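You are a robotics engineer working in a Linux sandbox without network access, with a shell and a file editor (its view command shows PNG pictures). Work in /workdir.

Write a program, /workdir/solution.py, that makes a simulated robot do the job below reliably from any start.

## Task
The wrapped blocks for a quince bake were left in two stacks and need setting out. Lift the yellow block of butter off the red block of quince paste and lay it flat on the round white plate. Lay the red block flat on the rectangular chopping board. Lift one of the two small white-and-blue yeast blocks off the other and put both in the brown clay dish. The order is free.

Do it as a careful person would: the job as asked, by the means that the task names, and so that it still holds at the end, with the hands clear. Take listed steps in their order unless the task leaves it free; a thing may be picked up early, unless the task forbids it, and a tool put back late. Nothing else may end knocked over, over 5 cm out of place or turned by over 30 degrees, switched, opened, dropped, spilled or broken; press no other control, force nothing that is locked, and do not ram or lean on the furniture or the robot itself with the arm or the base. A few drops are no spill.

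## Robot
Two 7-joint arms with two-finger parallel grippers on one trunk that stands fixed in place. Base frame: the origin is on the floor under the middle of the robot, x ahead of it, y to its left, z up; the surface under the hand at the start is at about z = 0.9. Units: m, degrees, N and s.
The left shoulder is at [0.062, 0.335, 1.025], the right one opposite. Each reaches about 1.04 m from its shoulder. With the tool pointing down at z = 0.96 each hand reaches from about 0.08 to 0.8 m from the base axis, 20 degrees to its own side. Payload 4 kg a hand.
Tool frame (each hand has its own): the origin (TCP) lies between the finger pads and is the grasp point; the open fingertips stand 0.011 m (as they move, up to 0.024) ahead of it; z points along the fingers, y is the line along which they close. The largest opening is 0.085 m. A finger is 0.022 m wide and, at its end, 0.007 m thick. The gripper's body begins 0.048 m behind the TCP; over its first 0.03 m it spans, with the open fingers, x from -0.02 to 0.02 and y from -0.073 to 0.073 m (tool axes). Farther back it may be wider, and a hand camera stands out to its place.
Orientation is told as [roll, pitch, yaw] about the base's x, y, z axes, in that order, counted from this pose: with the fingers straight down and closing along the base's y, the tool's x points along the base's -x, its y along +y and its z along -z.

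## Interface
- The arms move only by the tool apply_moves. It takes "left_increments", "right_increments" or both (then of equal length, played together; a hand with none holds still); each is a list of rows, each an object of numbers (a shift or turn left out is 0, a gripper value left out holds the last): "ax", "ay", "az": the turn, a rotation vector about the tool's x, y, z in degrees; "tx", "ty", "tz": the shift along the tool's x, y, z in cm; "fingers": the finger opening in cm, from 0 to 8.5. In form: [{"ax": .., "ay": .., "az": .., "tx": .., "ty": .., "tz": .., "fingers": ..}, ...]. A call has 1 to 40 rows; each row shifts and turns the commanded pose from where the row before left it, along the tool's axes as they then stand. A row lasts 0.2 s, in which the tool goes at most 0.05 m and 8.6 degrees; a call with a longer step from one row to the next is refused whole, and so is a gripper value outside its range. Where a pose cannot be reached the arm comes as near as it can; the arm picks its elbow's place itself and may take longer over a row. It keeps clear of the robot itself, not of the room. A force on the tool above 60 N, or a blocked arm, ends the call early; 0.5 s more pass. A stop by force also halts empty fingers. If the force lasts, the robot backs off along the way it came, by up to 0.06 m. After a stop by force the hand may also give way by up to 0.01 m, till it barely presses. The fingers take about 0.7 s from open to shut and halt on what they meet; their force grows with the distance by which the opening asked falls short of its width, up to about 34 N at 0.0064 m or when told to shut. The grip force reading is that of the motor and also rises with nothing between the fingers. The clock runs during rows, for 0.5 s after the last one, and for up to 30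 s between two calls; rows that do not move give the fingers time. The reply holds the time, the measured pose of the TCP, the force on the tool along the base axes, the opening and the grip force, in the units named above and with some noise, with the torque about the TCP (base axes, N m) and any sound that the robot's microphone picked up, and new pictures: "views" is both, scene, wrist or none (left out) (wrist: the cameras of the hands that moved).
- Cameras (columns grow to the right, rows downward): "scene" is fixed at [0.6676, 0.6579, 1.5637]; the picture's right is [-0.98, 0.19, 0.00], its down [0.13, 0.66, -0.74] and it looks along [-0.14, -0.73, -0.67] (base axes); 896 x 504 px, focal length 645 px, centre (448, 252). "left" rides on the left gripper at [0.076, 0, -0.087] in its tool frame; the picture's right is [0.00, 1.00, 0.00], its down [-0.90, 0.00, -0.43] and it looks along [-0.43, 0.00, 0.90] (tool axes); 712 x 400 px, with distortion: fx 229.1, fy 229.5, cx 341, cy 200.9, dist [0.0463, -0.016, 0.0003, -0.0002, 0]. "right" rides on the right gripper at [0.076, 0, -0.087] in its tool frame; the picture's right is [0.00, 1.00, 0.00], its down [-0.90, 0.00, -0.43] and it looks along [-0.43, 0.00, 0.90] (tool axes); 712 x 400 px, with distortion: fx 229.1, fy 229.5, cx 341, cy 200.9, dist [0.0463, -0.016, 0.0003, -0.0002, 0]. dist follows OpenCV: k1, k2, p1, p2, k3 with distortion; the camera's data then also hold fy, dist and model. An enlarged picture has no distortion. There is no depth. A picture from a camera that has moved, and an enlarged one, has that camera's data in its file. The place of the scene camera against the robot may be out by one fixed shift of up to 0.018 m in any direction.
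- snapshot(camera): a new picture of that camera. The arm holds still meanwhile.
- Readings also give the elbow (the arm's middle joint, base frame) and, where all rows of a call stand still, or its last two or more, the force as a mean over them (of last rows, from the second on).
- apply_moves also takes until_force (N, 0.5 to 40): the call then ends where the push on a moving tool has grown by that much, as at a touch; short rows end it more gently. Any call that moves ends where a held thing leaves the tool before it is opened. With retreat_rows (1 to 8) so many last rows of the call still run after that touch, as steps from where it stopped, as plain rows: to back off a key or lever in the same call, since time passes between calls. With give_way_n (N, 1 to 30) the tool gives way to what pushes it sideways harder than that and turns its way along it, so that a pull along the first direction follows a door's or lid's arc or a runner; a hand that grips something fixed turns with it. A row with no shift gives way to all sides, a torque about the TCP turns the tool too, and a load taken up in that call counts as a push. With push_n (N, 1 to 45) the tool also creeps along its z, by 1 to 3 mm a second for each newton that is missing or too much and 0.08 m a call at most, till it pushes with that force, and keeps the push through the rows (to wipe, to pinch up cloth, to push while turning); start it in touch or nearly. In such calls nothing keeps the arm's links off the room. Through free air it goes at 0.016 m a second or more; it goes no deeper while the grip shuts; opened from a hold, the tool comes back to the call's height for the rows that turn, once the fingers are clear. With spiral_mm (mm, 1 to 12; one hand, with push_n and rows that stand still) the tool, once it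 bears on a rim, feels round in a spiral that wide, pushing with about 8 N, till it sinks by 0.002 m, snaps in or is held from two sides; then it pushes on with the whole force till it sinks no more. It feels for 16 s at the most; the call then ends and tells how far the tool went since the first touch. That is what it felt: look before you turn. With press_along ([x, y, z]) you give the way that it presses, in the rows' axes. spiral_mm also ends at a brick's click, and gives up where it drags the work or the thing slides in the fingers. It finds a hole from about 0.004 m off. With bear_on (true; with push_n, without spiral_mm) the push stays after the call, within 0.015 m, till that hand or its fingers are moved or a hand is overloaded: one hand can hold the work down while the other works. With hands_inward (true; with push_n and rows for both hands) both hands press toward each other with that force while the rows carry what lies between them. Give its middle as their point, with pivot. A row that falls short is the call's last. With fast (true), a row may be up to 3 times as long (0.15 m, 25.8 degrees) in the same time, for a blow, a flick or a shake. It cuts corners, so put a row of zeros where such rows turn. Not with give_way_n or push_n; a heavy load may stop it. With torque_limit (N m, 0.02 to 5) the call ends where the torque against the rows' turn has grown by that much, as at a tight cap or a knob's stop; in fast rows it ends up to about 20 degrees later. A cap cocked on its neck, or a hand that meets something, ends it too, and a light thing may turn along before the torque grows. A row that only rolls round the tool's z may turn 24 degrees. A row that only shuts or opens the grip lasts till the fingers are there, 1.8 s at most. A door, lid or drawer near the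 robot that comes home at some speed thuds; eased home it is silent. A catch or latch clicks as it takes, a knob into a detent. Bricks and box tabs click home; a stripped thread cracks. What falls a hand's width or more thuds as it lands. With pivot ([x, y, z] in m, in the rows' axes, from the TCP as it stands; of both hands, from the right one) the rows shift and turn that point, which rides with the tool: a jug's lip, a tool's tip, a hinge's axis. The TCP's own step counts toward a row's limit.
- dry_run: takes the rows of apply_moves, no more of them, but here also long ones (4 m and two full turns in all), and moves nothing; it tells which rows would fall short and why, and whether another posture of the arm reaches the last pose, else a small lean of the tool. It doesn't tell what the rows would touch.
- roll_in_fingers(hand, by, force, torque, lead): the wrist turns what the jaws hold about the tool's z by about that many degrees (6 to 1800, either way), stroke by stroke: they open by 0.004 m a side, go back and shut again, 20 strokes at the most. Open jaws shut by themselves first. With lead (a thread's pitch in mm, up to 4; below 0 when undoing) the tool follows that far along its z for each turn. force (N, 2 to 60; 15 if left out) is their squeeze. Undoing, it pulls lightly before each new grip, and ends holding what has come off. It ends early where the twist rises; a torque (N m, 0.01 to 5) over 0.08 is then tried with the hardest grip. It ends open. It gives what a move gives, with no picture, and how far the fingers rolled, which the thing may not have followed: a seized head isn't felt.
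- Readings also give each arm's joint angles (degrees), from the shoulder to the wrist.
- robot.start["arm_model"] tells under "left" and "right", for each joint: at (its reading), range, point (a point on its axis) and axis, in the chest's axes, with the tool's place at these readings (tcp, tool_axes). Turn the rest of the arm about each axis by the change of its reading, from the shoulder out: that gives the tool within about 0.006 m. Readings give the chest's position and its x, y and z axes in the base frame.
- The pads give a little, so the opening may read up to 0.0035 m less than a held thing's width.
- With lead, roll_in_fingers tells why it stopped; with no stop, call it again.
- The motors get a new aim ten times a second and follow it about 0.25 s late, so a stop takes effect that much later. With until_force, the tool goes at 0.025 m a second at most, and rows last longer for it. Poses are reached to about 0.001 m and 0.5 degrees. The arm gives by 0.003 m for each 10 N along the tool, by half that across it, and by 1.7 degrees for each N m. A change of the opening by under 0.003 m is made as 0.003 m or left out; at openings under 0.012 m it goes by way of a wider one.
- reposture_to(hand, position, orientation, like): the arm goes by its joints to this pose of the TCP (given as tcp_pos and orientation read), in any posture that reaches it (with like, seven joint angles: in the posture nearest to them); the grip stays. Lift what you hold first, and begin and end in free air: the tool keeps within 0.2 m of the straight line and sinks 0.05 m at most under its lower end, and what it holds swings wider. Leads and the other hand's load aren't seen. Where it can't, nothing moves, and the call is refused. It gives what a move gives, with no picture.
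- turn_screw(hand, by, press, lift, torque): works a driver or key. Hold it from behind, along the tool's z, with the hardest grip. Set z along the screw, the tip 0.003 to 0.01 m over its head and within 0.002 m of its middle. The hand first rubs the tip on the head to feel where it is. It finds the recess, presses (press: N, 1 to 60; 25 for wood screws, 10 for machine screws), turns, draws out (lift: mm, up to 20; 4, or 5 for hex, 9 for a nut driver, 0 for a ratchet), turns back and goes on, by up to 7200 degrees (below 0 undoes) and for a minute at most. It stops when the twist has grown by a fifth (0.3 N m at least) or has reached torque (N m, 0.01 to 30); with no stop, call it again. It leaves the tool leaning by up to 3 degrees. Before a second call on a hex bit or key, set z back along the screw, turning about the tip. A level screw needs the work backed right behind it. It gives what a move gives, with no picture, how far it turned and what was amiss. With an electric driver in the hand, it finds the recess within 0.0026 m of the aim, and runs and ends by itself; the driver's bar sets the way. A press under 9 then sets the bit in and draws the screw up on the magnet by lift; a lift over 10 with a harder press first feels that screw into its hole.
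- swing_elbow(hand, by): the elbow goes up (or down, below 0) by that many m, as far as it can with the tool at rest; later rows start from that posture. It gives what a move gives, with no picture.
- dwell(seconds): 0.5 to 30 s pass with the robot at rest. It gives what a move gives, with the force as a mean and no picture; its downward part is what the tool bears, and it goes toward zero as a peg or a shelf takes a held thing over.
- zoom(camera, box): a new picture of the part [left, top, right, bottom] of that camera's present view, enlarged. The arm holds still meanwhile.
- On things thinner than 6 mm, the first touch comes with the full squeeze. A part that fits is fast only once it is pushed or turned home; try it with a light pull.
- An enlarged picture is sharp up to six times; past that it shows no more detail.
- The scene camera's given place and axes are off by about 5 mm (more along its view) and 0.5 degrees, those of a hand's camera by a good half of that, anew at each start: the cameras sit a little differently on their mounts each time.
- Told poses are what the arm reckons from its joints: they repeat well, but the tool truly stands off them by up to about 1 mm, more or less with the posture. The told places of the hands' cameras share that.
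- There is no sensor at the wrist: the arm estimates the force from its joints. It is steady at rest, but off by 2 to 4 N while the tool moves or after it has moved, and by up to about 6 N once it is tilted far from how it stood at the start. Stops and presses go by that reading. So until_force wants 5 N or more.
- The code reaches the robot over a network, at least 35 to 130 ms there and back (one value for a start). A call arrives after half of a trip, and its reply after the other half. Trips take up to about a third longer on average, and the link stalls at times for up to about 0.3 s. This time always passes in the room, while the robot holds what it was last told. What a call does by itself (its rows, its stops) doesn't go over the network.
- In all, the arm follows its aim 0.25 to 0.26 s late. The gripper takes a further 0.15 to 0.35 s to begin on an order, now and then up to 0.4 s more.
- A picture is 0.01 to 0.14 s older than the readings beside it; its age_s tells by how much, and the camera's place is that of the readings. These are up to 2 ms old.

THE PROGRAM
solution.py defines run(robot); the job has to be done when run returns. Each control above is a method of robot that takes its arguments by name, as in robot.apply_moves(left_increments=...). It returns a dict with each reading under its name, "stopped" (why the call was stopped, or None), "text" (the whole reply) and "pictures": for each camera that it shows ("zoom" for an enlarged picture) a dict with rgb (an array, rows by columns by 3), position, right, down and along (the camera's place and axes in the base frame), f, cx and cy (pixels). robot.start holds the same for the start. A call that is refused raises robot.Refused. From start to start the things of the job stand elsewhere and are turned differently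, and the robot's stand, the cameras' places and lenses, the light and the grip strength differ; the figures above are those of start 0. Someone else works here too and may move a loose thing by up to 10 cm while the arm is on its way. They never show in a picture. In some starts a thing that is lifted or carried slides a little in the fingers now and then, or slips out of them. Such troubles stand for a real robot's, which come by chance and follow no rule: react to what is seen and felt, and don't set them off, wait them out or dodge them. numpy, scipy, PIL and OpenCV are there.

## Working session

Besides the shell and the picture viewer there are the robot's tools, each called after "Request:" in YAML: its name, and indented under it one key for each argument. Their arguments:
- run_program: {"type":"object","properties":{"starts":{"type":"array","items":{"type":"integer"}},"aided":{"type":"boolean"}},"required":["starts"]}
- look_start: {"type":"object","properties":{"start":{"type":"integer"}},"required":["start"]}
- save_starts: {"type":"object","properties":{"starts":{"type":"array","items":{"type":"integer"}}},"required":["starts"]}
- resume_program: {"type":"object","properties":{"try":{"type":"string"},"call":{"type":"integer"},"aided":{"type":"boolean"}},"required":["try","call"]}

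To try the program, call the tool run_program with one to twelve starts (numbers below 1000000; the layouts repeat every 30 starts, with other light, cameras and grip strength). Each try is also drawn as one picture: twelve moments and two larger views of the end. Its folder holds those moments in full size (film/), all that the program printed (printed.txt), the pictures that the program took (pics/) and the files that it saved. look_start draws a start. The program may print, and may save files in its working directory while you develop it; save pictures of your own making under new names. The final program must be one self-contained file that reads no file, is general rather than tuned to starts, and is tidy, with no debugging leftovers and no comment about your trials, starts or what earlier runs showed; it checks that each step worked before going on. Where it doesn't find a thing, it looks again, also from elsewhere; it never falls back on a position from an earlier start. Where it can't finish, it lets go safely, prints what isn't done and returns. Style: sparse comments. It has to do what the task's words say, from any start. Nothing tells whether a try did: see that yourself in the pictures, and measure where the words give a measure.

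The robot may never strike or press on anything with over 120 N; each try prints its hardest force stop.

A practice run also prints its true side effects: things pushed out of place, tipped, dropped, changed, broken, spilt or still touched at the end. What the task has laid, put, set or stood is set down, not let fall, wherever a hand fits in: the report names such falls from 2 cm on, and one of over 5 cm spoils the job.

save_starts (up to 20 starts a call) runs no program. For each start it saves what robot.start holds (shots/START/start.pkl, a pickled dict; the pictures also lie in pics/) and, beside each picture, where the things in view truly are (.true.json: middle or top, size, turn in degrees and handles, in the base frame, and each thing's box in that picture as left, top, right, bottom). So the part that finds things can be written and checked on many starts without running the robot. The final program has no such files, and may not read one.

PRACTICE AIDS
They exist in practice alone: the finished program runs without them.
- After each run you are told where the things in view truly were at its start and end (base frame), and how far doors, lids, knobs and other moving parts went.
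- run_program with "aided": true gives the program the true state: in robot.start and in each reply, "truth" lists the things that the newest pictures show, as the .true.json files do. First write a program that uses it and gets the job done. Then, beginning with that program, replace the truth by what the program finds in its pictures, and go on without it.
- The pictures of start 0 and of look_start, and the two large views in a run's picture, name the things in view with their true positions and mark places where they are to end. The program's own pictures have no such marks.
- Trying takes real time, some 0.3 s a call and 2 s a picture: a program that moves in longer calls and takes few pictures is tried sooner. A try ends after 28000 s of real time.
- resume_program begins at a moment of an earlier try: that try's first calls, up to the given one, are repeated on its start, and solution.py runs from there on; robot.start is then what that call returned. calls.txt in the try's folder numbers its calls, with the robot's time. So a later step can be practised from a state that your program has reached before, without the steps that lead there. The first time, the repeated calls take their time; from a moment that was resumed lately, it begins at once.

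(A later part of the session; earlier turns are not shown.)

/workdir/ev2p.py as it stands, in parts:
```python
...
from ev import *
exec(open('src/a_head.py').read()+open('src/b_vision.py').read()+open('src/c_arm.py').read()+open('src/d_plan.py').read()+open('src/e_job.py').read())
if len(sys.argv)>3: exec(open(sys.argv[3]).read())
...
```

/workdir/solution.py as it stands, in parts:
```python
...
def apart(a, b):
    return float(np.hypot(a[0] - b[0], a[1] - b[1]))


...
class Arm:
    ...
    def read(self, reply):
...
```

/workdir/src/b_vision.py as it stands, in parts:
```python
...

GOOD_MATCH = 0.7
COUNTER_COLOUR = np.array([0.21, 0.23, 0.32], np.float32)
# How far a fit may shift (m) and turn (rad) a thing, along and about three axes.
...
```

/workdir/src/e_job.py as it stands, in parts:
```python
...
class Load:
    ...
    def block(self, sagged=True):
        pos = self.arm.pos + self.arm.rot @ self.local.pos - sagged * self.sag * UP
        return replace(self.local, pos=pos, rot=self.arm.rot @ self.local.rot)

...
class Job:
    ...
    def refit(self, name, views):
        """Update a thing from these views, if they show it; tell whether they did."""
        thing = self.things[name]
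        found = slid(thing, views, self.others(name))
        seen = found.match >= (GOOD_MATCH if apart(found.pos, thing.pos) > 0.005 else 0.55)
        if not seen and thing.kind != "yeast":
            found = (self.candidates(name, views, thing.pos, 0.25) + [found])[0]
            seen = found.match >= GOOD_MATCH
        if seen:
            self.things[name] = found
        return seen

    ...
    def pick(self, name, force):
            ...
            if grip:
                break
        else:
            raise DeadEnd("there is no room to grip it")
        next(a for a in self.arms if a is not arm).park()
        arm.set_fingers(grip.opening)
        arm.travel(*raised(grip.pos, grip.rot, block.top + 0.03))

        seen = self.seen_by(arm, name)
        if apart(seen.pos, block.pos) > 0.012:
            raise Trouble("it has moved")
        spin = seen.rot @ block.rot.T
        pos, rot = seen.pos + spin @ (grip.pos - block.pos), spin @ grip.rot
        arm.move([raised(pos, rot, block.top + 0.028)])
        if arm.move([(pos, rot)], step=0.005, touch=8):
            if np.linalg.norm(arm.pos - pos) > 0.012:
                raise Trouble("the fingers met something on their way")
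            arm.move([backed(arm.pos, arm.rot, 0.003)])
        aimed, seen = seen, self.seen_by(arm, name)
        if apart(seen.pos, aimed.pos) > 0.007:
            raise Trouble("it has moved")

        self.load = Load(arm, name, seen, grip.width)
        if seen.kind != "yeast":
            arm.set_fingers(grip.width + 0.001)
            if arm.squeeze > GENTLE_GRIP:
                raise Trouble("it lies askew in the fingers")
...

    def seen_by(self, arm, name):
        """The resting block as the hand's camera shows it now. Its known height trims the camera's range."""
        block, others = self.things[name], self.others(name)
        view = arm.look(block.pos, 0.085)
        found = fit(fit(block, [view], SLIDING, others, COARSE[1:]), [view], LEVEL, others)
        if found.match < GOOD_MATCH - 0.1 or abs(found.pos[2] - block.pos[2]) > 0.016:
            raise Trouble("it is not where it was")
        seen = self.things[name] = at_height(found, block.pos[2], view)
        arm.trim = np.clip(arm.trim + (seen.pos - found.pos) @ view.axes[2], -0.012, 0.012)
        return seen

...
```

View /workdir/pics/a.png

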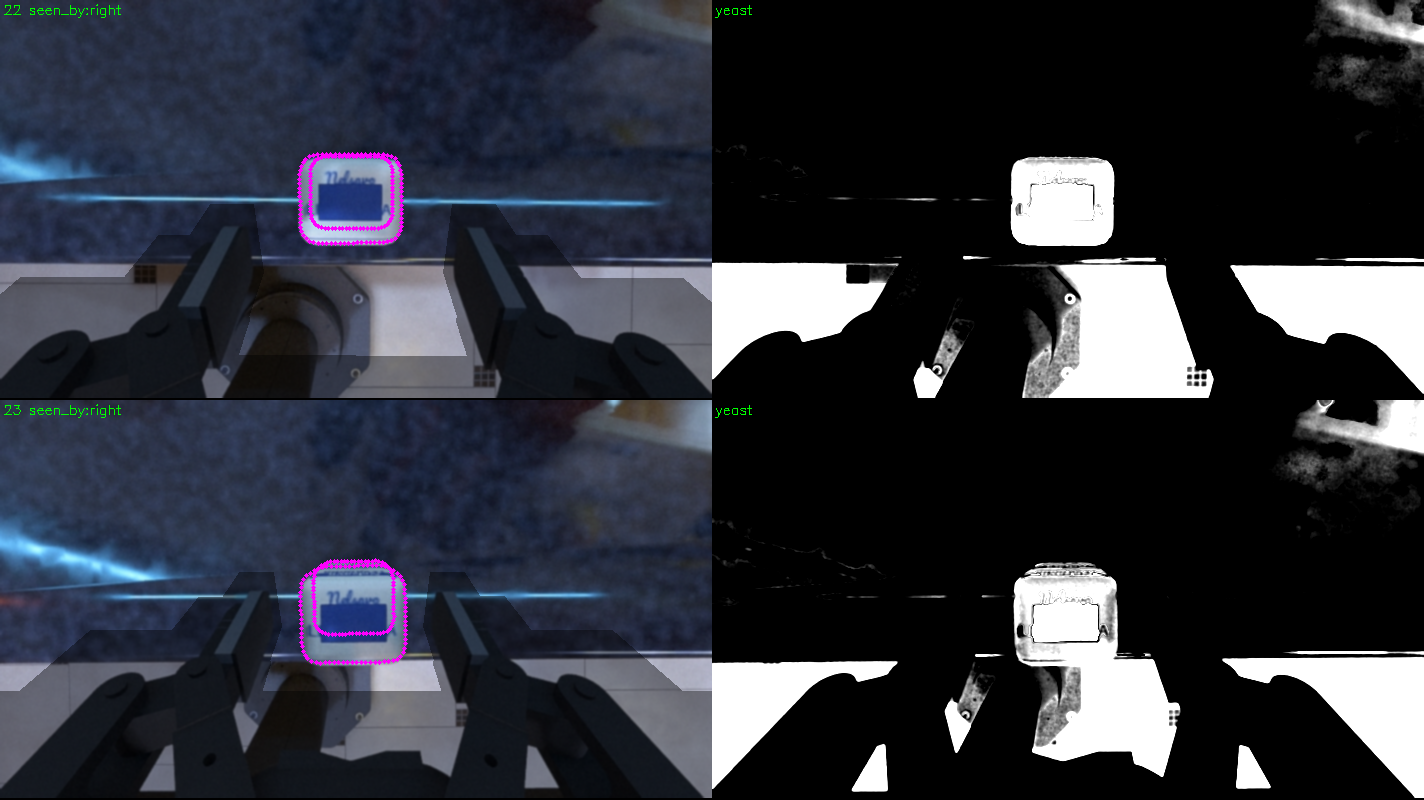

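```bash
cd /workdir && grep -v "cpu\|   mv \|cand" runs/024_start28/log.txt | cut -c1-150 | sed -n '/second yeast/,$p' | head -70; grep -v "cpu\|cand" runs/024_start25/log.txt | cut -c1-170 | sed -n "/put \['quince/,/set_out \['first/p" | head -70
```

```text
>> set_out ['second yeast']
   pic 29 ['locate'] [196, 25, 564, 232]
   pic 30 ['locate'] [158, 79, 527, 286]
   locate  yeast [ 0.5001 -0.007   0.9175] up2 tilt0 yaw179 m0.96 | err [ 0.1 -4.   0.5] true yaw-90 tilt0 
>> pick ['second yeast']
   pic 31 ['seen_by'] [124, 94, 560, 339]
   seen_by  yeast [ 0.5008 -0.005   0.9175] up2 tilt0 yaw179 m0.99 | err [ 0.8 -2.   0.5] true yaw-90 tilt0 ['trim', 3.7, 0.6]
   pic 32 ['seen_by'] [62, 84, 623, 400]
   seen_by  yeast [ 0.501  -0.0049  0.9175] up2 tilt0 yaw179 m0.95 | err [ 1.  -1.9  0.5] true yaw-90 tilt0 ['trim', 3.7, -0.4]
   pic 33 ['remember'] [0, 11, 691, 400]
>> put ['second yeast']
   pic 34 ['check_load'] [0, 11, 691, 400]
   in-hand best 0.83 at [2. 3.] unslid 0.82
   refit True dish [ 0.6974 -0.3235  0.92  ] up2 tilt0 yaw90 m1.14 | err [-0.6 -3.5 -1. ] true yaw72 tilt0 
   refit False yeast [ 0.7213 -0.3267  0.9235] up2 tilt0 yaw-91 m0.78 | err [-0.7 -3.7  0.5] true yaw180 tilt0 
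   check_load  yeast [ 0.6704 -0.3222  0.9949] up2 tilt0 yaw90 m0.95 | err [-1.6 -0.2  0.9] true yaw180 tilt0 
!! second yeast: the first yeast is not where it was
   pic 35 ['locate'] [196, 24, 565, 232]
   pic 36 ['locate'] [154, 78, 526, 287]
   locate  yeast [ 0.5015 -0.008   0.9175] up2 tilt0 yaw178 m0.94 | err [ 0.5 -4.   0.5] true yaw-91 tilt0 
   pic 37 ['locate'] [192, 19, 572, 232]
   pic 38 ['locate'] [152, 77, 530, 290]
   refit True dish [ 0.6968 -0.323   0.92  ] up2 tilt0 yaw90 m1.22 | err [-1.2 -3.  -1. ] true yaw72 tilt0 
   locate  yeast [ 0.7208 -0.3261  0.9235] up2 tilt0 yaw89 m0.79 | err [-1.2 -3.1  0.5] true yaw180 tilt0 
>> pick ['second yeast']
   pic 39 ['seen_by'] [122, 95, 560, 341]
   seen_by  yeast [ 0.5029 -0.0059  0.9175] up2 tilt0 yaw178 m0.98 | err [ 1.9 -1.9  0.5] true yaw-91 tilt0 ['trim', 3.7, 0.5]
   pic 40 ['seen_by'] [63, 84, 624, 400]
   seen_by  yeast [ 0.502  -0.0065  0.9175] up2 tilt0 yaw178 m0.94 | err [ 1.  -2.5  0.5] true yaw-91 tilt0 ['trim', 3.7, -0.4]
   pic 41 ['remember'] [0, 11, 691, 400]
>> put ['second yeast']
   pic 42 ['check_load'] [0, 11, 691, 400]
   in-hand best 0.88 at [ 3. -2.] unslid 0.88
   refit True dish [ 0.6973 -0.3229  0.92  ] up2 tilt0 yaw94 m1.16 | err [-0.7 -2.9 -1. ] true yaw72 tilt0 
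   refit True yeast [ 0.7207 -0.3263  0.9235] up2 tilt0 yaw90 m0.61 | err [-1.3 -3.3  0.5] true yaw180 tilt0 
   check_load  yeast [ 0.6726 -0.3231  0.9941] up2 tilt0 yaw90 m0.94 | err [-2.4 -0.1  0.1] true yaw180 tilt0 
   pic 43 ['check_load'] [0, 11, 691, 400]
   in-hand best 0.90 at [ 3. -1.] unslid 0.90
   refit True dish [ 0.6976 -0.3226  0.92  ] up2 tilt0 yaw102 m0.94 | err [-0.4 -2.6 -1. ] true yaw72 tilt0 
   refit True yeast [ 0.7223 -0.3263  0.9235] up2 tilt0 yaw89 m0.86 | err [ 0.3 -3.3  0.5] true yaw180 tilt0 
   check_load  yeast [ 0.6718 -0.3223  0.9238] up2 tilt0 yaw90 m0.94 | err [-2.2 -0.3 -0.2] true yaw180 tilt0 
   pic 44 ['locate'] [191, 19, 570, 231]
   pic 45 ['locate'] [151, 76, 531, 290]
   refit True dish [ 0.6967 -0.3233  0.92  ] up2 tilt0 yaw95 m1.05 | err [-1.3 -3.3 -1. ] true yaw72 tilt0 
   refit True yeast [ 0.7215 -0.3268  0.9235] up2 tilt0 yaw89 m0.76 | err [-0.5 -3.8  0.5] true yaw180 tilt0 
   locate  yeast [ 0.6735 -0.325   0.9235] up2 tilt0 yaw89 m0.81 | err [-1.5 -3.   0.5] true yaw180 tilt0 
   pic 46 ['survey'] [93, 3, 590, 282]
   pic 47 ['survey'] [92, 1, 589, 281]
  survey plate plate [0.4742 0.451  0.9075] up2 tilt0 yaw96 m0.90 | err [-0.8  3.  -2.5] true yaw-92 tilt0
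  survey board board [0.7239 0.1342 0.9085] up2 tilt0 yaw174 m0.99 | err [ 0.9  2.2 -0.5] true yaw84 tilt0
  survey dish dish [ 0.6967 -0.3233  0.92  ] up2 tilt0 yaw95 m1.05 | err [-1.3 -3.3 -1. ] true yaw72 tilt0
  survey butter butter [0.4727 0.4537 0.929 ] up2 tilt0 yaw90 m0.96 | err [-1.3  2.7  2. ] true yaw0 tilt3
  survey quince quince [0.7248 0.1376 0.942 ] up2 tilt0 yaw84 m0.96 | err [ 1.8  2.6 -1. ] true yaw-6 tilt0
  survey second yeast yeast [ 0.6735 -0.325   0.9235] up2 tilt0 yaw89 m0.81 | err [-1.5 -3.   0.5] true yaw180 tilt0
  survey first yeast yeast [ 0.7215 -0.3268  0.9235] up2 tilt0 yaw89 m0.76 | err [-0.5 -3.8  0.5] true yaw180 tilt0
!! All four blocks are set out.
>> put ['quince']
   mv l 12  t 64.9 [0.6129, 0.0626, 0.9797] [0.0, 25.2, 179.3] w 0.066 0.0 F [0.5, 1.4, -0.1] elb [0.25, 0.2338, 1.388] j [28, 30, -6, 84, 23, 46, -45] stopped in row 7 (
!! quince: it has slipped out
   mv l 1  t 66.1 [0.6128, 0.0626, 0.9794] [-0.1, 25.2, 179.3] w 0.078 0.1 F [0.8, 1.5, -0.1] elb [0.2489, 0.234, 1.3879] j [28, 30, -6, 84, 23, 46, -45]  
   mv l 5  t 67.7 [0.5867, 0.0626, 1.0343] [0.0, 25.2, 179.3] w 0.078 0.1 F [1.7, -1.0, -2.8] elb [0.2169, 0.2481, 1.4058] j [29, 25, -7, 82, 21, 53, -44]  
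   mv l 1  t 68.8 [0.5869, 0.0627, 1.034] [0.0, 25.2, 179.3] w 0.0852 0.1 F [1.3, -1.0, -2.8] elb [0.2169, 0.2481, 1.4058] j [29, 25, -7, 82, 21, 53, -44]  
   mv l 3  t 70.2 [0.5301, 0.1399, 1.0913] [-0.2, 24.9, 157.4] w 0.0852 0.0 F [2.3, -0.2, -1.2] elb [0.1448, 0.346, 1.4369] j [-6, 12, -35, 92, 11, 53, -8]  
   pic 16 ['locate'] [191, 16, 573, 231]
   mv l 2  t 71.5 [0.57, 0.0835, 1.0921] [0.3, 25.0, 153.9] w 0.0852 0.1 F [0.6, 0.4, -0.3] elb [0.206, 0.331, 1.4199] j [2, 21, -34, 82, 16, 56, -12]  
   pic 17 ['locate'] [150, 77, 530, 290]
   mv l 3  t 73.1 [0.4829, 0.133, 1.04] [-0.4, 25.4, 154.1] w 0.0852 0.0 F [2.0, -0.3, -0.1] elb [0.117, 0.343, 1.442] j [-7, 8, -36, 106, 9, 42, -7]  
   pic 18 ['locate'] [193, 17, 574, 231]
   mv l 2  t 74.2 [0.5193, 0.0735, 1.0398] [0.3, 24.5, 150.4] w 0.0852 0.0 F [1.0, 1.3, -1.1] elb [0.1839, 0.3309, 1.427] j [2, 18, -35, 96, 16, 46, -13]  
   pic 19 ['locate'] [149, 75, 531, 290]
   locate  quince [0.5613 0.0496 0.925 ] up2 tilt0 yaw89 m0.93 | err [-0.7 -0.4  0. ] true yaw-1 tilt0 
>> pick ['quince']
   mv l 1  t 75.3 [0.5189, 0.0737, 1.0403] [0.4, 24.7, 150.5] w 0.0852 0.0 F [1.4, 1.7, -0.9] elb [0.183, 0.332, 1.4269] j [2, 17, -35, 96, 16, 46, -13]  
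   mv l 6  t 77.1 [0.5368, 0.0502, 0.9791] [-0.1, 24.9, 178.9] w 0.0852 0.1 F [0.8, 0.6, -0.5] elb [0.2089, 0.2461, 1.409] j [31, 24, -10, 95, 28, 45, -56]  
   pic 20 ['seen_by'] [131, 93, 552, 329]
   seen_by  quince [0.5611 0.0498 0.925 ] up2 tilt0 yaw89 m0.99 | err [-0.9 -0.2  0. ] true yaw-1 tilt0 ['trim', -6.4, 0.0]
   mv l 1  t 78.0 [0.5369, 0.0498, 0.9782] [-0.1, 25.0, 178.9] w 0.0852 0.0 F [0.3, 0.2, -0.6] elb [0.2089, 0.245, 1.4089] j [32, 24, -10, 95, 28, 45, -56]  
   mv l 12 8 t 81.0 [0.5615, 0.0493, 0.928] [0.0, 25.1, 178.9] w 0.0852 0.1 F [1.7, 1.2, 0.5] elb [0.2411, 0.225, 1.39] j [32, 30, -8, 96, 31, 38, -58]  
   pic 21 ['seen_by'] [36, 57, 644, 400]
   seen_by  quince [0.5617 0.0497 0.925 ] up2 tilt0 yaw89 m0.96 | err [-0.3 -0.3  0. ] true yaw-1 tilt0 ['trim', -7.3, 0.0]
   mv l 1  t 82.3 [0.561, 0.0496, 0.9278] [0.0, 25.0, 178.9] w 0.0712 0.1 F [1.4, 0.7, -0.8] elb [0.2411, 0.225, 1.39] j [32, 30, -8, 96, 31, 38, -58]  
   mv l 2  t 83.8 [0.5609, 0.0496, 0.9289] [0.0, 25.0, 179.0] w 0.0688 9.2 F [1.2, 1.7, 2.2] elb [0.2411, 0.226, 1.3899] j [32, 30, -8, 96, 31, 38, -58]  
   mv l 2  t 85.4 [0.5607, 0.0493, 0.9289] [0.0, 25.0, 179.0] w 0.0684 11.7 F [1.0, -0.3, 1.2] elb [0.2411, 0.2248, 1.3902] j [32, 30, -8, 96, 31, 38, -58]  
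   mv l 2  t 87.1 [0.5604, 0.0489, 0.929] [0.0, 25.0, 179.0] w 0.068 12.6 F [0.0, -0.5, 1.7] elb [0.2411, 0.2248, 1.3902] j [32, 30, -8, 96, 31, 38, -58]  
   pic 22 ['remember'] [0, 0, 712, 400]
>> put ['quince']
   mv l 10  t 91.0 [0.7606, 0.0949, 0.9788] [0.0, 25.3, 178.4] w 0.068 12.9 F [0.8, 1.0, -3.7] elb [0.3549, 0.2449, 1.3119] j [17, 47, -12, 54, 22, 58, -30]  
   pic 23 ['check_load'] [0, 0, 712, 400]
   in-hand best 0.59 at [-1.  1.] unslid 0.59
   refit True board [0.7628 0.0933 0.9085] up2 tilt0 yaw178 m1.00 | err [-1.2  0.3 -0.5] true yaw88 tilt0 
   check_load  quince [0.7608 0.0949 0.9758] up2 tilt0 yaw89 m0.96 | err [41.8 -1.1 32.8] true yaw-2 tilt0 
   mv l 1  t 92.7 [0.7625, 0.0927, 0.9788] [0.0, 25.1, 177.6] w 0.068 13.1 F [0.4, -0.2, -2.1] elb [0.3581, 0.2451, 1.3099] j [17, 48, -13, 53, 22, 58, -29]  
   mv l 5 7 t 93.9 [0.7622, 0.0937, 0.9778] [0.1, 25.5, 177.6] w 0.068 13.5 F [0.2, 0.2, -0.2] elb [0.3561, 0.2459, 1.312] j [17, 47, -12, 54, 22, 57, -29] stopped in row
   pic 24 ['check_load'] [0, 0, 712, 400]
   in-hand best 0.60 at [ 1. -1.] unslid 0.60
   refit True board [0.7631 0.093  0.9085] up2 tilt0 yaw178 m1.00 | err [-0.9 -0.  -0.5] true yaw88 tilt0 
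   check_load  quince [0.7624 0.0937 0.9748] up2 tilt0 yaw88 m0.96 | err [42.4 -2.3 31.8] true yaw-2 tilt0 
   mv l 1  t 95.2 [0.7624, 0.0937, 0.9781] [-0.1, 25.0, 177.5] w 0.0809 0.1 F [0.6, -0.3, 0.2] elb [0.3581, 0.245, 1.309] j [17, 48, -12, 53, 21, 58, -29]  
   mv l 5  t 96.8 [0.7372, 0.0947, 1.032] [-0.1, 25.0, 177.5] w 0.0809 0.1 F [1.7, 0.2, -0.9] elb [0.332, 0.2512, 1.336] j [17, 42, -13, 53, 20, 63, -28]  
   mv l 1  t 97.9 [0.7372, 0.0944, 1.0325] [-0.1, 25.0, 177.5] w 0.0852 0.1 F [1.7, 0.2, -0.8] elb [0.332, 0.2512, 1.336] j [17, 42, -13, 53, 20, 63, -28]  
   mv l 4  t 99.4 [0.6478, 0.0979, 1.0898] [0.1, 25.3, 158.1] w 0.0852 0.2 F [1.5, 0.9, -0.5] elb [0.2559, 0.308, 1.3969] j [8, 28, -23, 69, 14, 60, -9]  
   pic 25 ['locate'] [111, 17, 491, 230]
   mv l 2  t 100.5 [0.7172, 0.1096, 1.0889] [0.0, 24.6, 161.0] w 0.0852 0.1 F [0.0, 1.1, -1.3] elb [0.315, 0.2931, 1.3578] j [10, 38, -20, 52, 15, 68, -7]  
   pic 26 ['locate'] [150, 76, 532, 290]
   mv l 3  t 102.4 [0.6051, 0.1013, 1.0581] [-0.1, 25.1, 156.8] w 0.0852 0.1 F [2.1, 0.3, -0.8] elb [0.225, 0.3141, 1.412] j [7, 24, -23, 82, 13, 52, -9]  
   pic 27 ['locate'] [110, 17, 491, 231]
   mv l 2  t 103.5 [0.6733, 0.1114, 1.057] [0.0, 24.7, 159.9] w 0.0852 0.1 F [0.2, 0.0, -1.3] elb [0.2801, 0.3081, 1.3831] j [7, 32, -22, 68, 16, 57, -9]  
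   pic 28 ['locate'] [149, 75, 531, 290]
   refit True board [0.7631 0.0929 0.9085] up2 tilt0 yaw178 m0.99 | err [-0.9 -0.1 -0.5] true yaw88 tilt0 
   locate  quince [0.7195 0.0955 0.942 ] up2 tilt0 yaw88 m0.97 | err [-0.5 -0.5 -1. ] true yaw-2 tilt0 
>> pick ['quince']
   mv l 1  t 104.9 [0.6736, 0.1124, 1.0574] [-0.1, 24.9, 159.9] w 0.0852 0.1 F [0.3, 0.3, -1.3] elb [0.279, 0.309, 1.3831] j [7, 32, -22, 69, 16, 57, -10]  
   mv l 5  t 106.6 [0.6943, 0.096, 0.9966] [0.0, 25.2, 177.5] w 0.0852 0.1 F [1.6, 0.8, -1.6] elb [0.3018, 0.2572, 1.3612] j [18, 37, -12, 69, 22, 52, -33]  
   pic 29 ['seen_by'] [130, 93, 550, 328]
   seen_by  quince [0.7194 0.0956 0.942 ] up2 tilt0 yaw88 m0.99 | err [-0.6 -0.4 -1. ] true yaw-2 tilt0 ['trim', -5.7, 0.0]
   mv l 1  t 107.5 [0.6956, 0.097, 0.9951] [0.0, 25.2, 177.5] w 0.0852 0.1 F [1.2, 0.6, -1.7] elb [0.304, 0.257, 1.3601] j [18, 37, -12, 69, 22, 52, -33]  
   mv l 12 8 t 110.5 [0.7187, 0.0961, 0.9447] [0.2, 24.8, 177.5] w 0.0852 0.1 F [2.4, -0.4, 0.2] elb [0.3328, 0.2488, 1.335] j [18, 43, -11, 68, 22, 48, -33]  
   pic 30 ['seen_by'] [37, 56, 647, 400]
   seen_by  quince [0.7194 0.0955 0.942 ] up2 tilt0 yaw88 m0.98 | err [-0.6 -0.5 -1. ] true yaw-2 tilt0 ['trim', -5.9, 0.0]
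   mv l 1  t 111.8 [0.7185, 0.0958, 0.9456] [0.3, 24.8, 177.5] w 0.0716 0.8 F [1.6, -0.6, 1.0] elb [0.3328, 0.2488, 1.335] j [18, 43, -11, 68, 22, 48, -33]  
   mv l 2  t 113.1 [0.7182, 0.0956, 0.9463] [0.3, 24.8, 177.6] w 0.0688 8.0 F [1.4, 0.5, 2.4] elb [0.3319, 0.2491, 1.3349] j [18, 43, -11, 68, 22, 48, -33]  
   mv l 2  t 115.1 [0.7187, 0.0953, 0.9465] [0.3, 24.7, 177.6] w 0.0684 10.0 F [-0.1, -1.0, 2.1] elb [0.333, 0.2491, 1.3349] j [18, 43, -11, 68, 22, 48, -33]  
   pic 31 ['remember'] [0, 0, 712, 400]
>> put ['quince']
   mv l 4  t 116.7 [0.7626, 0.0937, 0.9781] [-0.2, 24.8, 177.9] w 0.0684 9.4 F [0.6, -0.2, -5.5] elb [0.3582, 0.242, 1.309] j [18, 48, -11, 52, 20, 58, -29]  
   pic 32 ['check_load'] [0, 0, 712, 400]
```

```bash
cd /workdir && python3 - <<'E'
import re
p='src/e_job.py'; s=open(p).read()
s=s.replace('''        seen = self.seen_by(arm, name)
        if apart(seen.pos, block.pos) > 0.012:''','''        seen = self.seen_by(arm, name, GOOD_MATCH - 0.1)
        if apart(seen.pos, block.pos) > 0.012:''')
s=s.replace('''aimed, seen = seen, self.seen_by(arm, name)''','''aimed, seen = seen, self.seen_by(arm, name, FAINT_MATCH)''')
s=s.replace('''    def seen_by(self, arm, name):''','''    def seen_by(self, arm, name, enough):''')
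s=s.replace('''        if found.match < GOOD_MATCH - 0.1 or abs(''','''        if found.match < enough or abs(''')
s=s.replace('''        seen = found.match >= (GOOD_MATCH if apart(found.pos, thing.pos) > 0.005 else 0.55)
''','''        confirming = FAINT_MATCH if thing.kind == "yeast" else 0.55
        seen = found.match >= (GOOD_MATCH if apart(found.pos, thing.pos) > 0.005 else confirming)
''')
open(p,'w').write(s)
p='src/b_vision.py'; s=open(p).read()
s=s.replace("GOOD_MATCH = 0.7\n","# A good match finds a thing; a faint one only confirms it where it is expected.\nGOOD_MATCH, FAINT_MATCH = 0.7, 0.4\n")
open(p,'w').write(s)
E
diff -r src src_final; ./build.sh; awk 'length>120' solution.py | head; head -30 ev3.py
```

```text
diff -r src/b_vision.py src_final/b_vision.py
5,7c5
< # A good match finds a thing; a faint one only confirms it where it is expected.
< GOOD_MATCH, FAINT_MATCH = 0.7, 0.4
< COUNTER_COLOUR = np.array([0.21, 0.23, 0.32], np.float32)
---
> GOOD_MATCH = 0.7
22,29d19
< def evened(rgb, mask):
<     """The picture with exposure and colour cast evened out, going by the dark bluish counter. Glare stays white."""
<     pixels = rgb[mask > 0][::7]
<     counter = pixels[(pixels[:, 2] > 1.15 * pixels[:, 0]) & (pixels[:, 2] < 0.6)]
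<     gain = np.clip(COUNTER_COLOUR / np.median(np.vstack([counter, COUNTER_COLOUR]), axis=0), 0.6, 1.7) ** 0.8
<     return rgb * (1 + (gain - 1) * ramp(rgb.max(2, keepdims=True), 1.0, 0.8))
< 
< 
63a54
>         self.colours = colour_maps(self.rgb)
68d58
<         self.colours = colour_maps(evened(self.rgb, self.visible([])))
diff -r src/e_job.py src_final/e_job.py
204,205c204
<         confirming = FAINT_MATCH if thing.kind == "yeast" else 0.55
<         seen = found.match >= (GOOD_MATCH if apart(found.pos, thing.pos) > 0.005 else confirming)
---
>         seen = found.match >= (GOOD_MATCH if apart(found.pos, thing.pos) > 0.005 else 0.55)
229c228
<         seen = self.seen_by(arm, name, GOOD_MATCH - 0.1)
---
>         seen = self.seen_by(arm, name)
239c238
<         aimed, seen = seen, self.seen_by(arm, name, FAINT_MATCH)
---
>         aimed, seen = seen, self.seen_by(arm, name)
251c250
<     def seen_by(self, arm, name, enough):
---
>     def seen_by(self, arm, name):
256c255
<         if found.match < enough or abs(found.pos[2] - block.pos[2]) > 0.016:
---
>         if found.match < GOOD_MATCH - 0.1 or abs(found.pos[2] - block.pos[2]) > 0.016:
"""places in check_load / locate views"""
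import sys
from ev import *
import ev
if len(sys.argv)>3: exec(open(sys.argv[3]).read(),ev.__dict__); slid=ev.slid
import re
rng=np.random.default_rng(0); S={}
for f in sorted(sum([glob.glob(f'runs/{g}/log.pkl') for g in sys.argv[1].split(',')],[])):
    L=ds.load(f); txt=open(f[:-3]+'txt').read().split('\n'); trims={}; tr=[0,0]
    for l in txt:
        m=re.search(r"\['trim', (.*), (.*)\]",l)
        if m: tr=[float(m[1]),float(m[2])]
        m=re.match(r"   pic (\d+)",l)
        if m: trims[int(m[1])]=tr
    for i,e in enumerate(L):
        if not e['tag'].startswith('check_load'): continue
        h=e['tag'].split(':')[1]; v=mkview(e); v.eye=v.eye+v.axes[2]*trims[i][h=='right']/1000
        T=truth(e); tcp=np.array(e['r'][h+'_tcp_pos']); P=[t for t in T if t.kind not in PLACE_OF]; B=[t for t in T if t.kind in PLACE_OF]
        if not P: continue
        t=min(P,key=lambda t:apart(t.pos,tcp))
        if t.kind not in sys.argv[2] or apart(t.pos,tcp)>.05: continue
        low=min(B,key=lambda b:apart(b.pos,tcp)).bottom<.925
        for _ in range(4):
          g=replace(t,pos=np.append(t.pos[:2]+rng.normal(0,.004,2),COUNTER+t.size[2]/2))
          b=slid(g,[v],B); d=(b.pos-t.pos)[:2]*1000; a=Rotation.from_euler('xyz',e['r'][h+'_orientation'],degrees=True).as_matrix()@[-1,0,0]; a=toward(bearing(a))[:2]
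          S.setdefault((t.kind,bool(low)),[]).append([d@a,d@[-a[1],a[0]],b.match])
          if np.hypot(*d)>5.5 or b.match<.7: print(f[5:-8],i,t.kind,low,d.round(1),round(b.match,2))
np.set_printoptions(suppress=True,precision=2)
for k,s in sorted(S.items()): s=np.array(s); print(k,len(s),'mean',s.mean(0),'sd',s.std(0),'min',s.min(0),'max',s.max(0))
```

Request:
run_program:
  starts: [23,28]

```text
start 23: the program ran to its end; ended at 171 s after 116 calls; force stops 0; side effects: none; picture: runs/025_start23/film.png
truly, at the start (base frame, m): butter pack middle [0.47, -0.01, 0.97], turned -90.0 degrees; dessert plate top [0.607, 0.288, 0.904], turned 57.0 degrees; quince paste pack middle [0.47, -0.01, 0.925], turned 0.0 degrees; wooden board middle [0.752, 0.013, 0.909], turned 168.0 degrees; yeast pack middle [0.47, -0.17, 0.952], turned -90.0 degrees; clay dish top [0.651, -0.311, 0.906], turned -68.0 degrees; yeast pack middle [0.47, -0.17, 0.917], turned -90.0 degrees; dessert plate middle [0.607, 0.288, 0.91], turned 57.0 degrees; clay dish middle [0.651, -0.311, 0.921], turned -68.0 degrees; soap pump middle [0.824, -0.25, 1.054], slid to -0.0 (shut 0.0, open 0.018)
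truly, at the end (base frame, m): butter pack middle [0.607, 0.288, 0.926], turned -15.0 degrees; dessert plate top [0.607, 0.288, 0.904], turned 57.0 degrees; quince paste pack middle [0.74, 0.015, 0.943], turned -12.0 degrees; wooden board middle [0.752, 0.013, 0.909], turned 168.0 degrees; yeast pack middle [0.675, -0.31, 0.923], turned -90.0 degrees; clay dish top [0.651, -0.311, 0.906], turned -68.0 degrees; yeast pack middle [0.629, -0.311, 0.923], turned -89.0 degrees; serving spoon middle [0.724, 0.532, 1.066], turned -119.0 degrees; nylon turner middle [0.707, 0.563, 1.035], turned -179.0 degrees; ladle middle [0.727, 0.59, 1.052], turned 118.0 degrees; dessert plate middle [0.607, 0.288, 0.91], turned 57.0 degrees; clay dish middle [0.651, -0.311, 0.921], turned -68.0 degrees; whisk middle [0.778, 0.555, 1.084], turned -14.0 degrees
truly, parts that move: soap pump slides from 0 (shut) to 18 (open) mm: -0 at the start, -0 to -0 on the way, -0 at the end; wide top drawer slides from 0 (shut) to 400 (open) mm: 0 at the start, 0 to 0 on the way, 0 at the end; wide middle drawer slides from 0 (shut) to 400 (open) mm: 0 at the start, 0 to 0 on the way, 0 at the end; water filter lever turns from 0 (shut) to 80 (open) degrees: 0 at the start, 0 to 0 on the way, 0 at the end
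All four blocks are set out.

start 28: the program ran to its end; ended at 150 s after 111 calls; force stops 0; side effects: none; picture: runs/025_start28/film.png
truly, at the start (base frame, m): butter pack middle [0.5, 0.157, 0.97], turned -90.0 degrees; dessert plate top [0.475, 0.448, 0.904], turned -92.0 degrees; quince paste pack middle [0.5, 0.157, 0.925], turned 0.0 degrees; wooden board middle [0.723, 0.132, 0.909], turned 84.0 degrees; yeast pack middle [0.5, -0.003, 0.952], turned -90.0 degrees; clay dish top [0.698, -0.32, 0.906], turned 72.0 degrees; yeast pack middle [0.5, -0.003, 0.917], turned -90.0 degrees; clay dish middle [0.698, -0.32, 0.921], turned 72.0 degrees; soap pump middle [0.854, -0.083, 1.054], slid to -0.0 (shut 0.0, open 0.018); dessert plate middle [0.475, 0.448, 0.91], turned -92.0 degrees; soap dispenser middle [0.864, -0.079, 0.961], turned -70.0 degrees
truly, at the end (base frame, m): butter pack middle [0.474, 0.45, 0.928], turned 0.0 degrees; dessert plate top [0.475, 0.448, 0.904], turned -92.0 degrees; quince paste pack middle [0.724, 0.134, 0.943], turned -6.0 degrees; wooden board middle [0.723, 0.132, 0.909], turned 84.0 degrees; yeast pack middle [0.723, -0.323, 0.923], turned 180.0 degrees; clay dish top [0.698, -0.32, 0.906], turned 72.0 degrees; yeast pack middle [0.674, -0.318, 0.923], turned 170.0 degrees; dessert plate middle [0.475, 0.448, 0.91], turned -92.0 degrees
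truly, parts that move: soap pump slides from 0 (shut) to 18 (open) mm: -0 at the start, -0 to -0 on the way, -0 at the end; wide top drawer slides from 0 (shut) to 400 (open) mm: 0 at the start, 0 to 0 on the way, 0 at the end; front right burner knob turns from 0 (shut) to 170 (open) degrees: 0 at the start, 0 to 0 on the way, 0 at the end; wide middle drawer slides from 0 (shut) to 400 (open) mm: 0 at the start, 0 to 0 on the way, 0 at the end; tap temperature collar turns from 0 (shut) to 60 (open) degrees: 0 at the start, 0 to 0 on the way, 0 at the end; tap lever turns from 0 (shut) to 28 (open) degrees: -0 at the start, -0 to -0 on the way, -0 at the end
All four blocks are set out.
```

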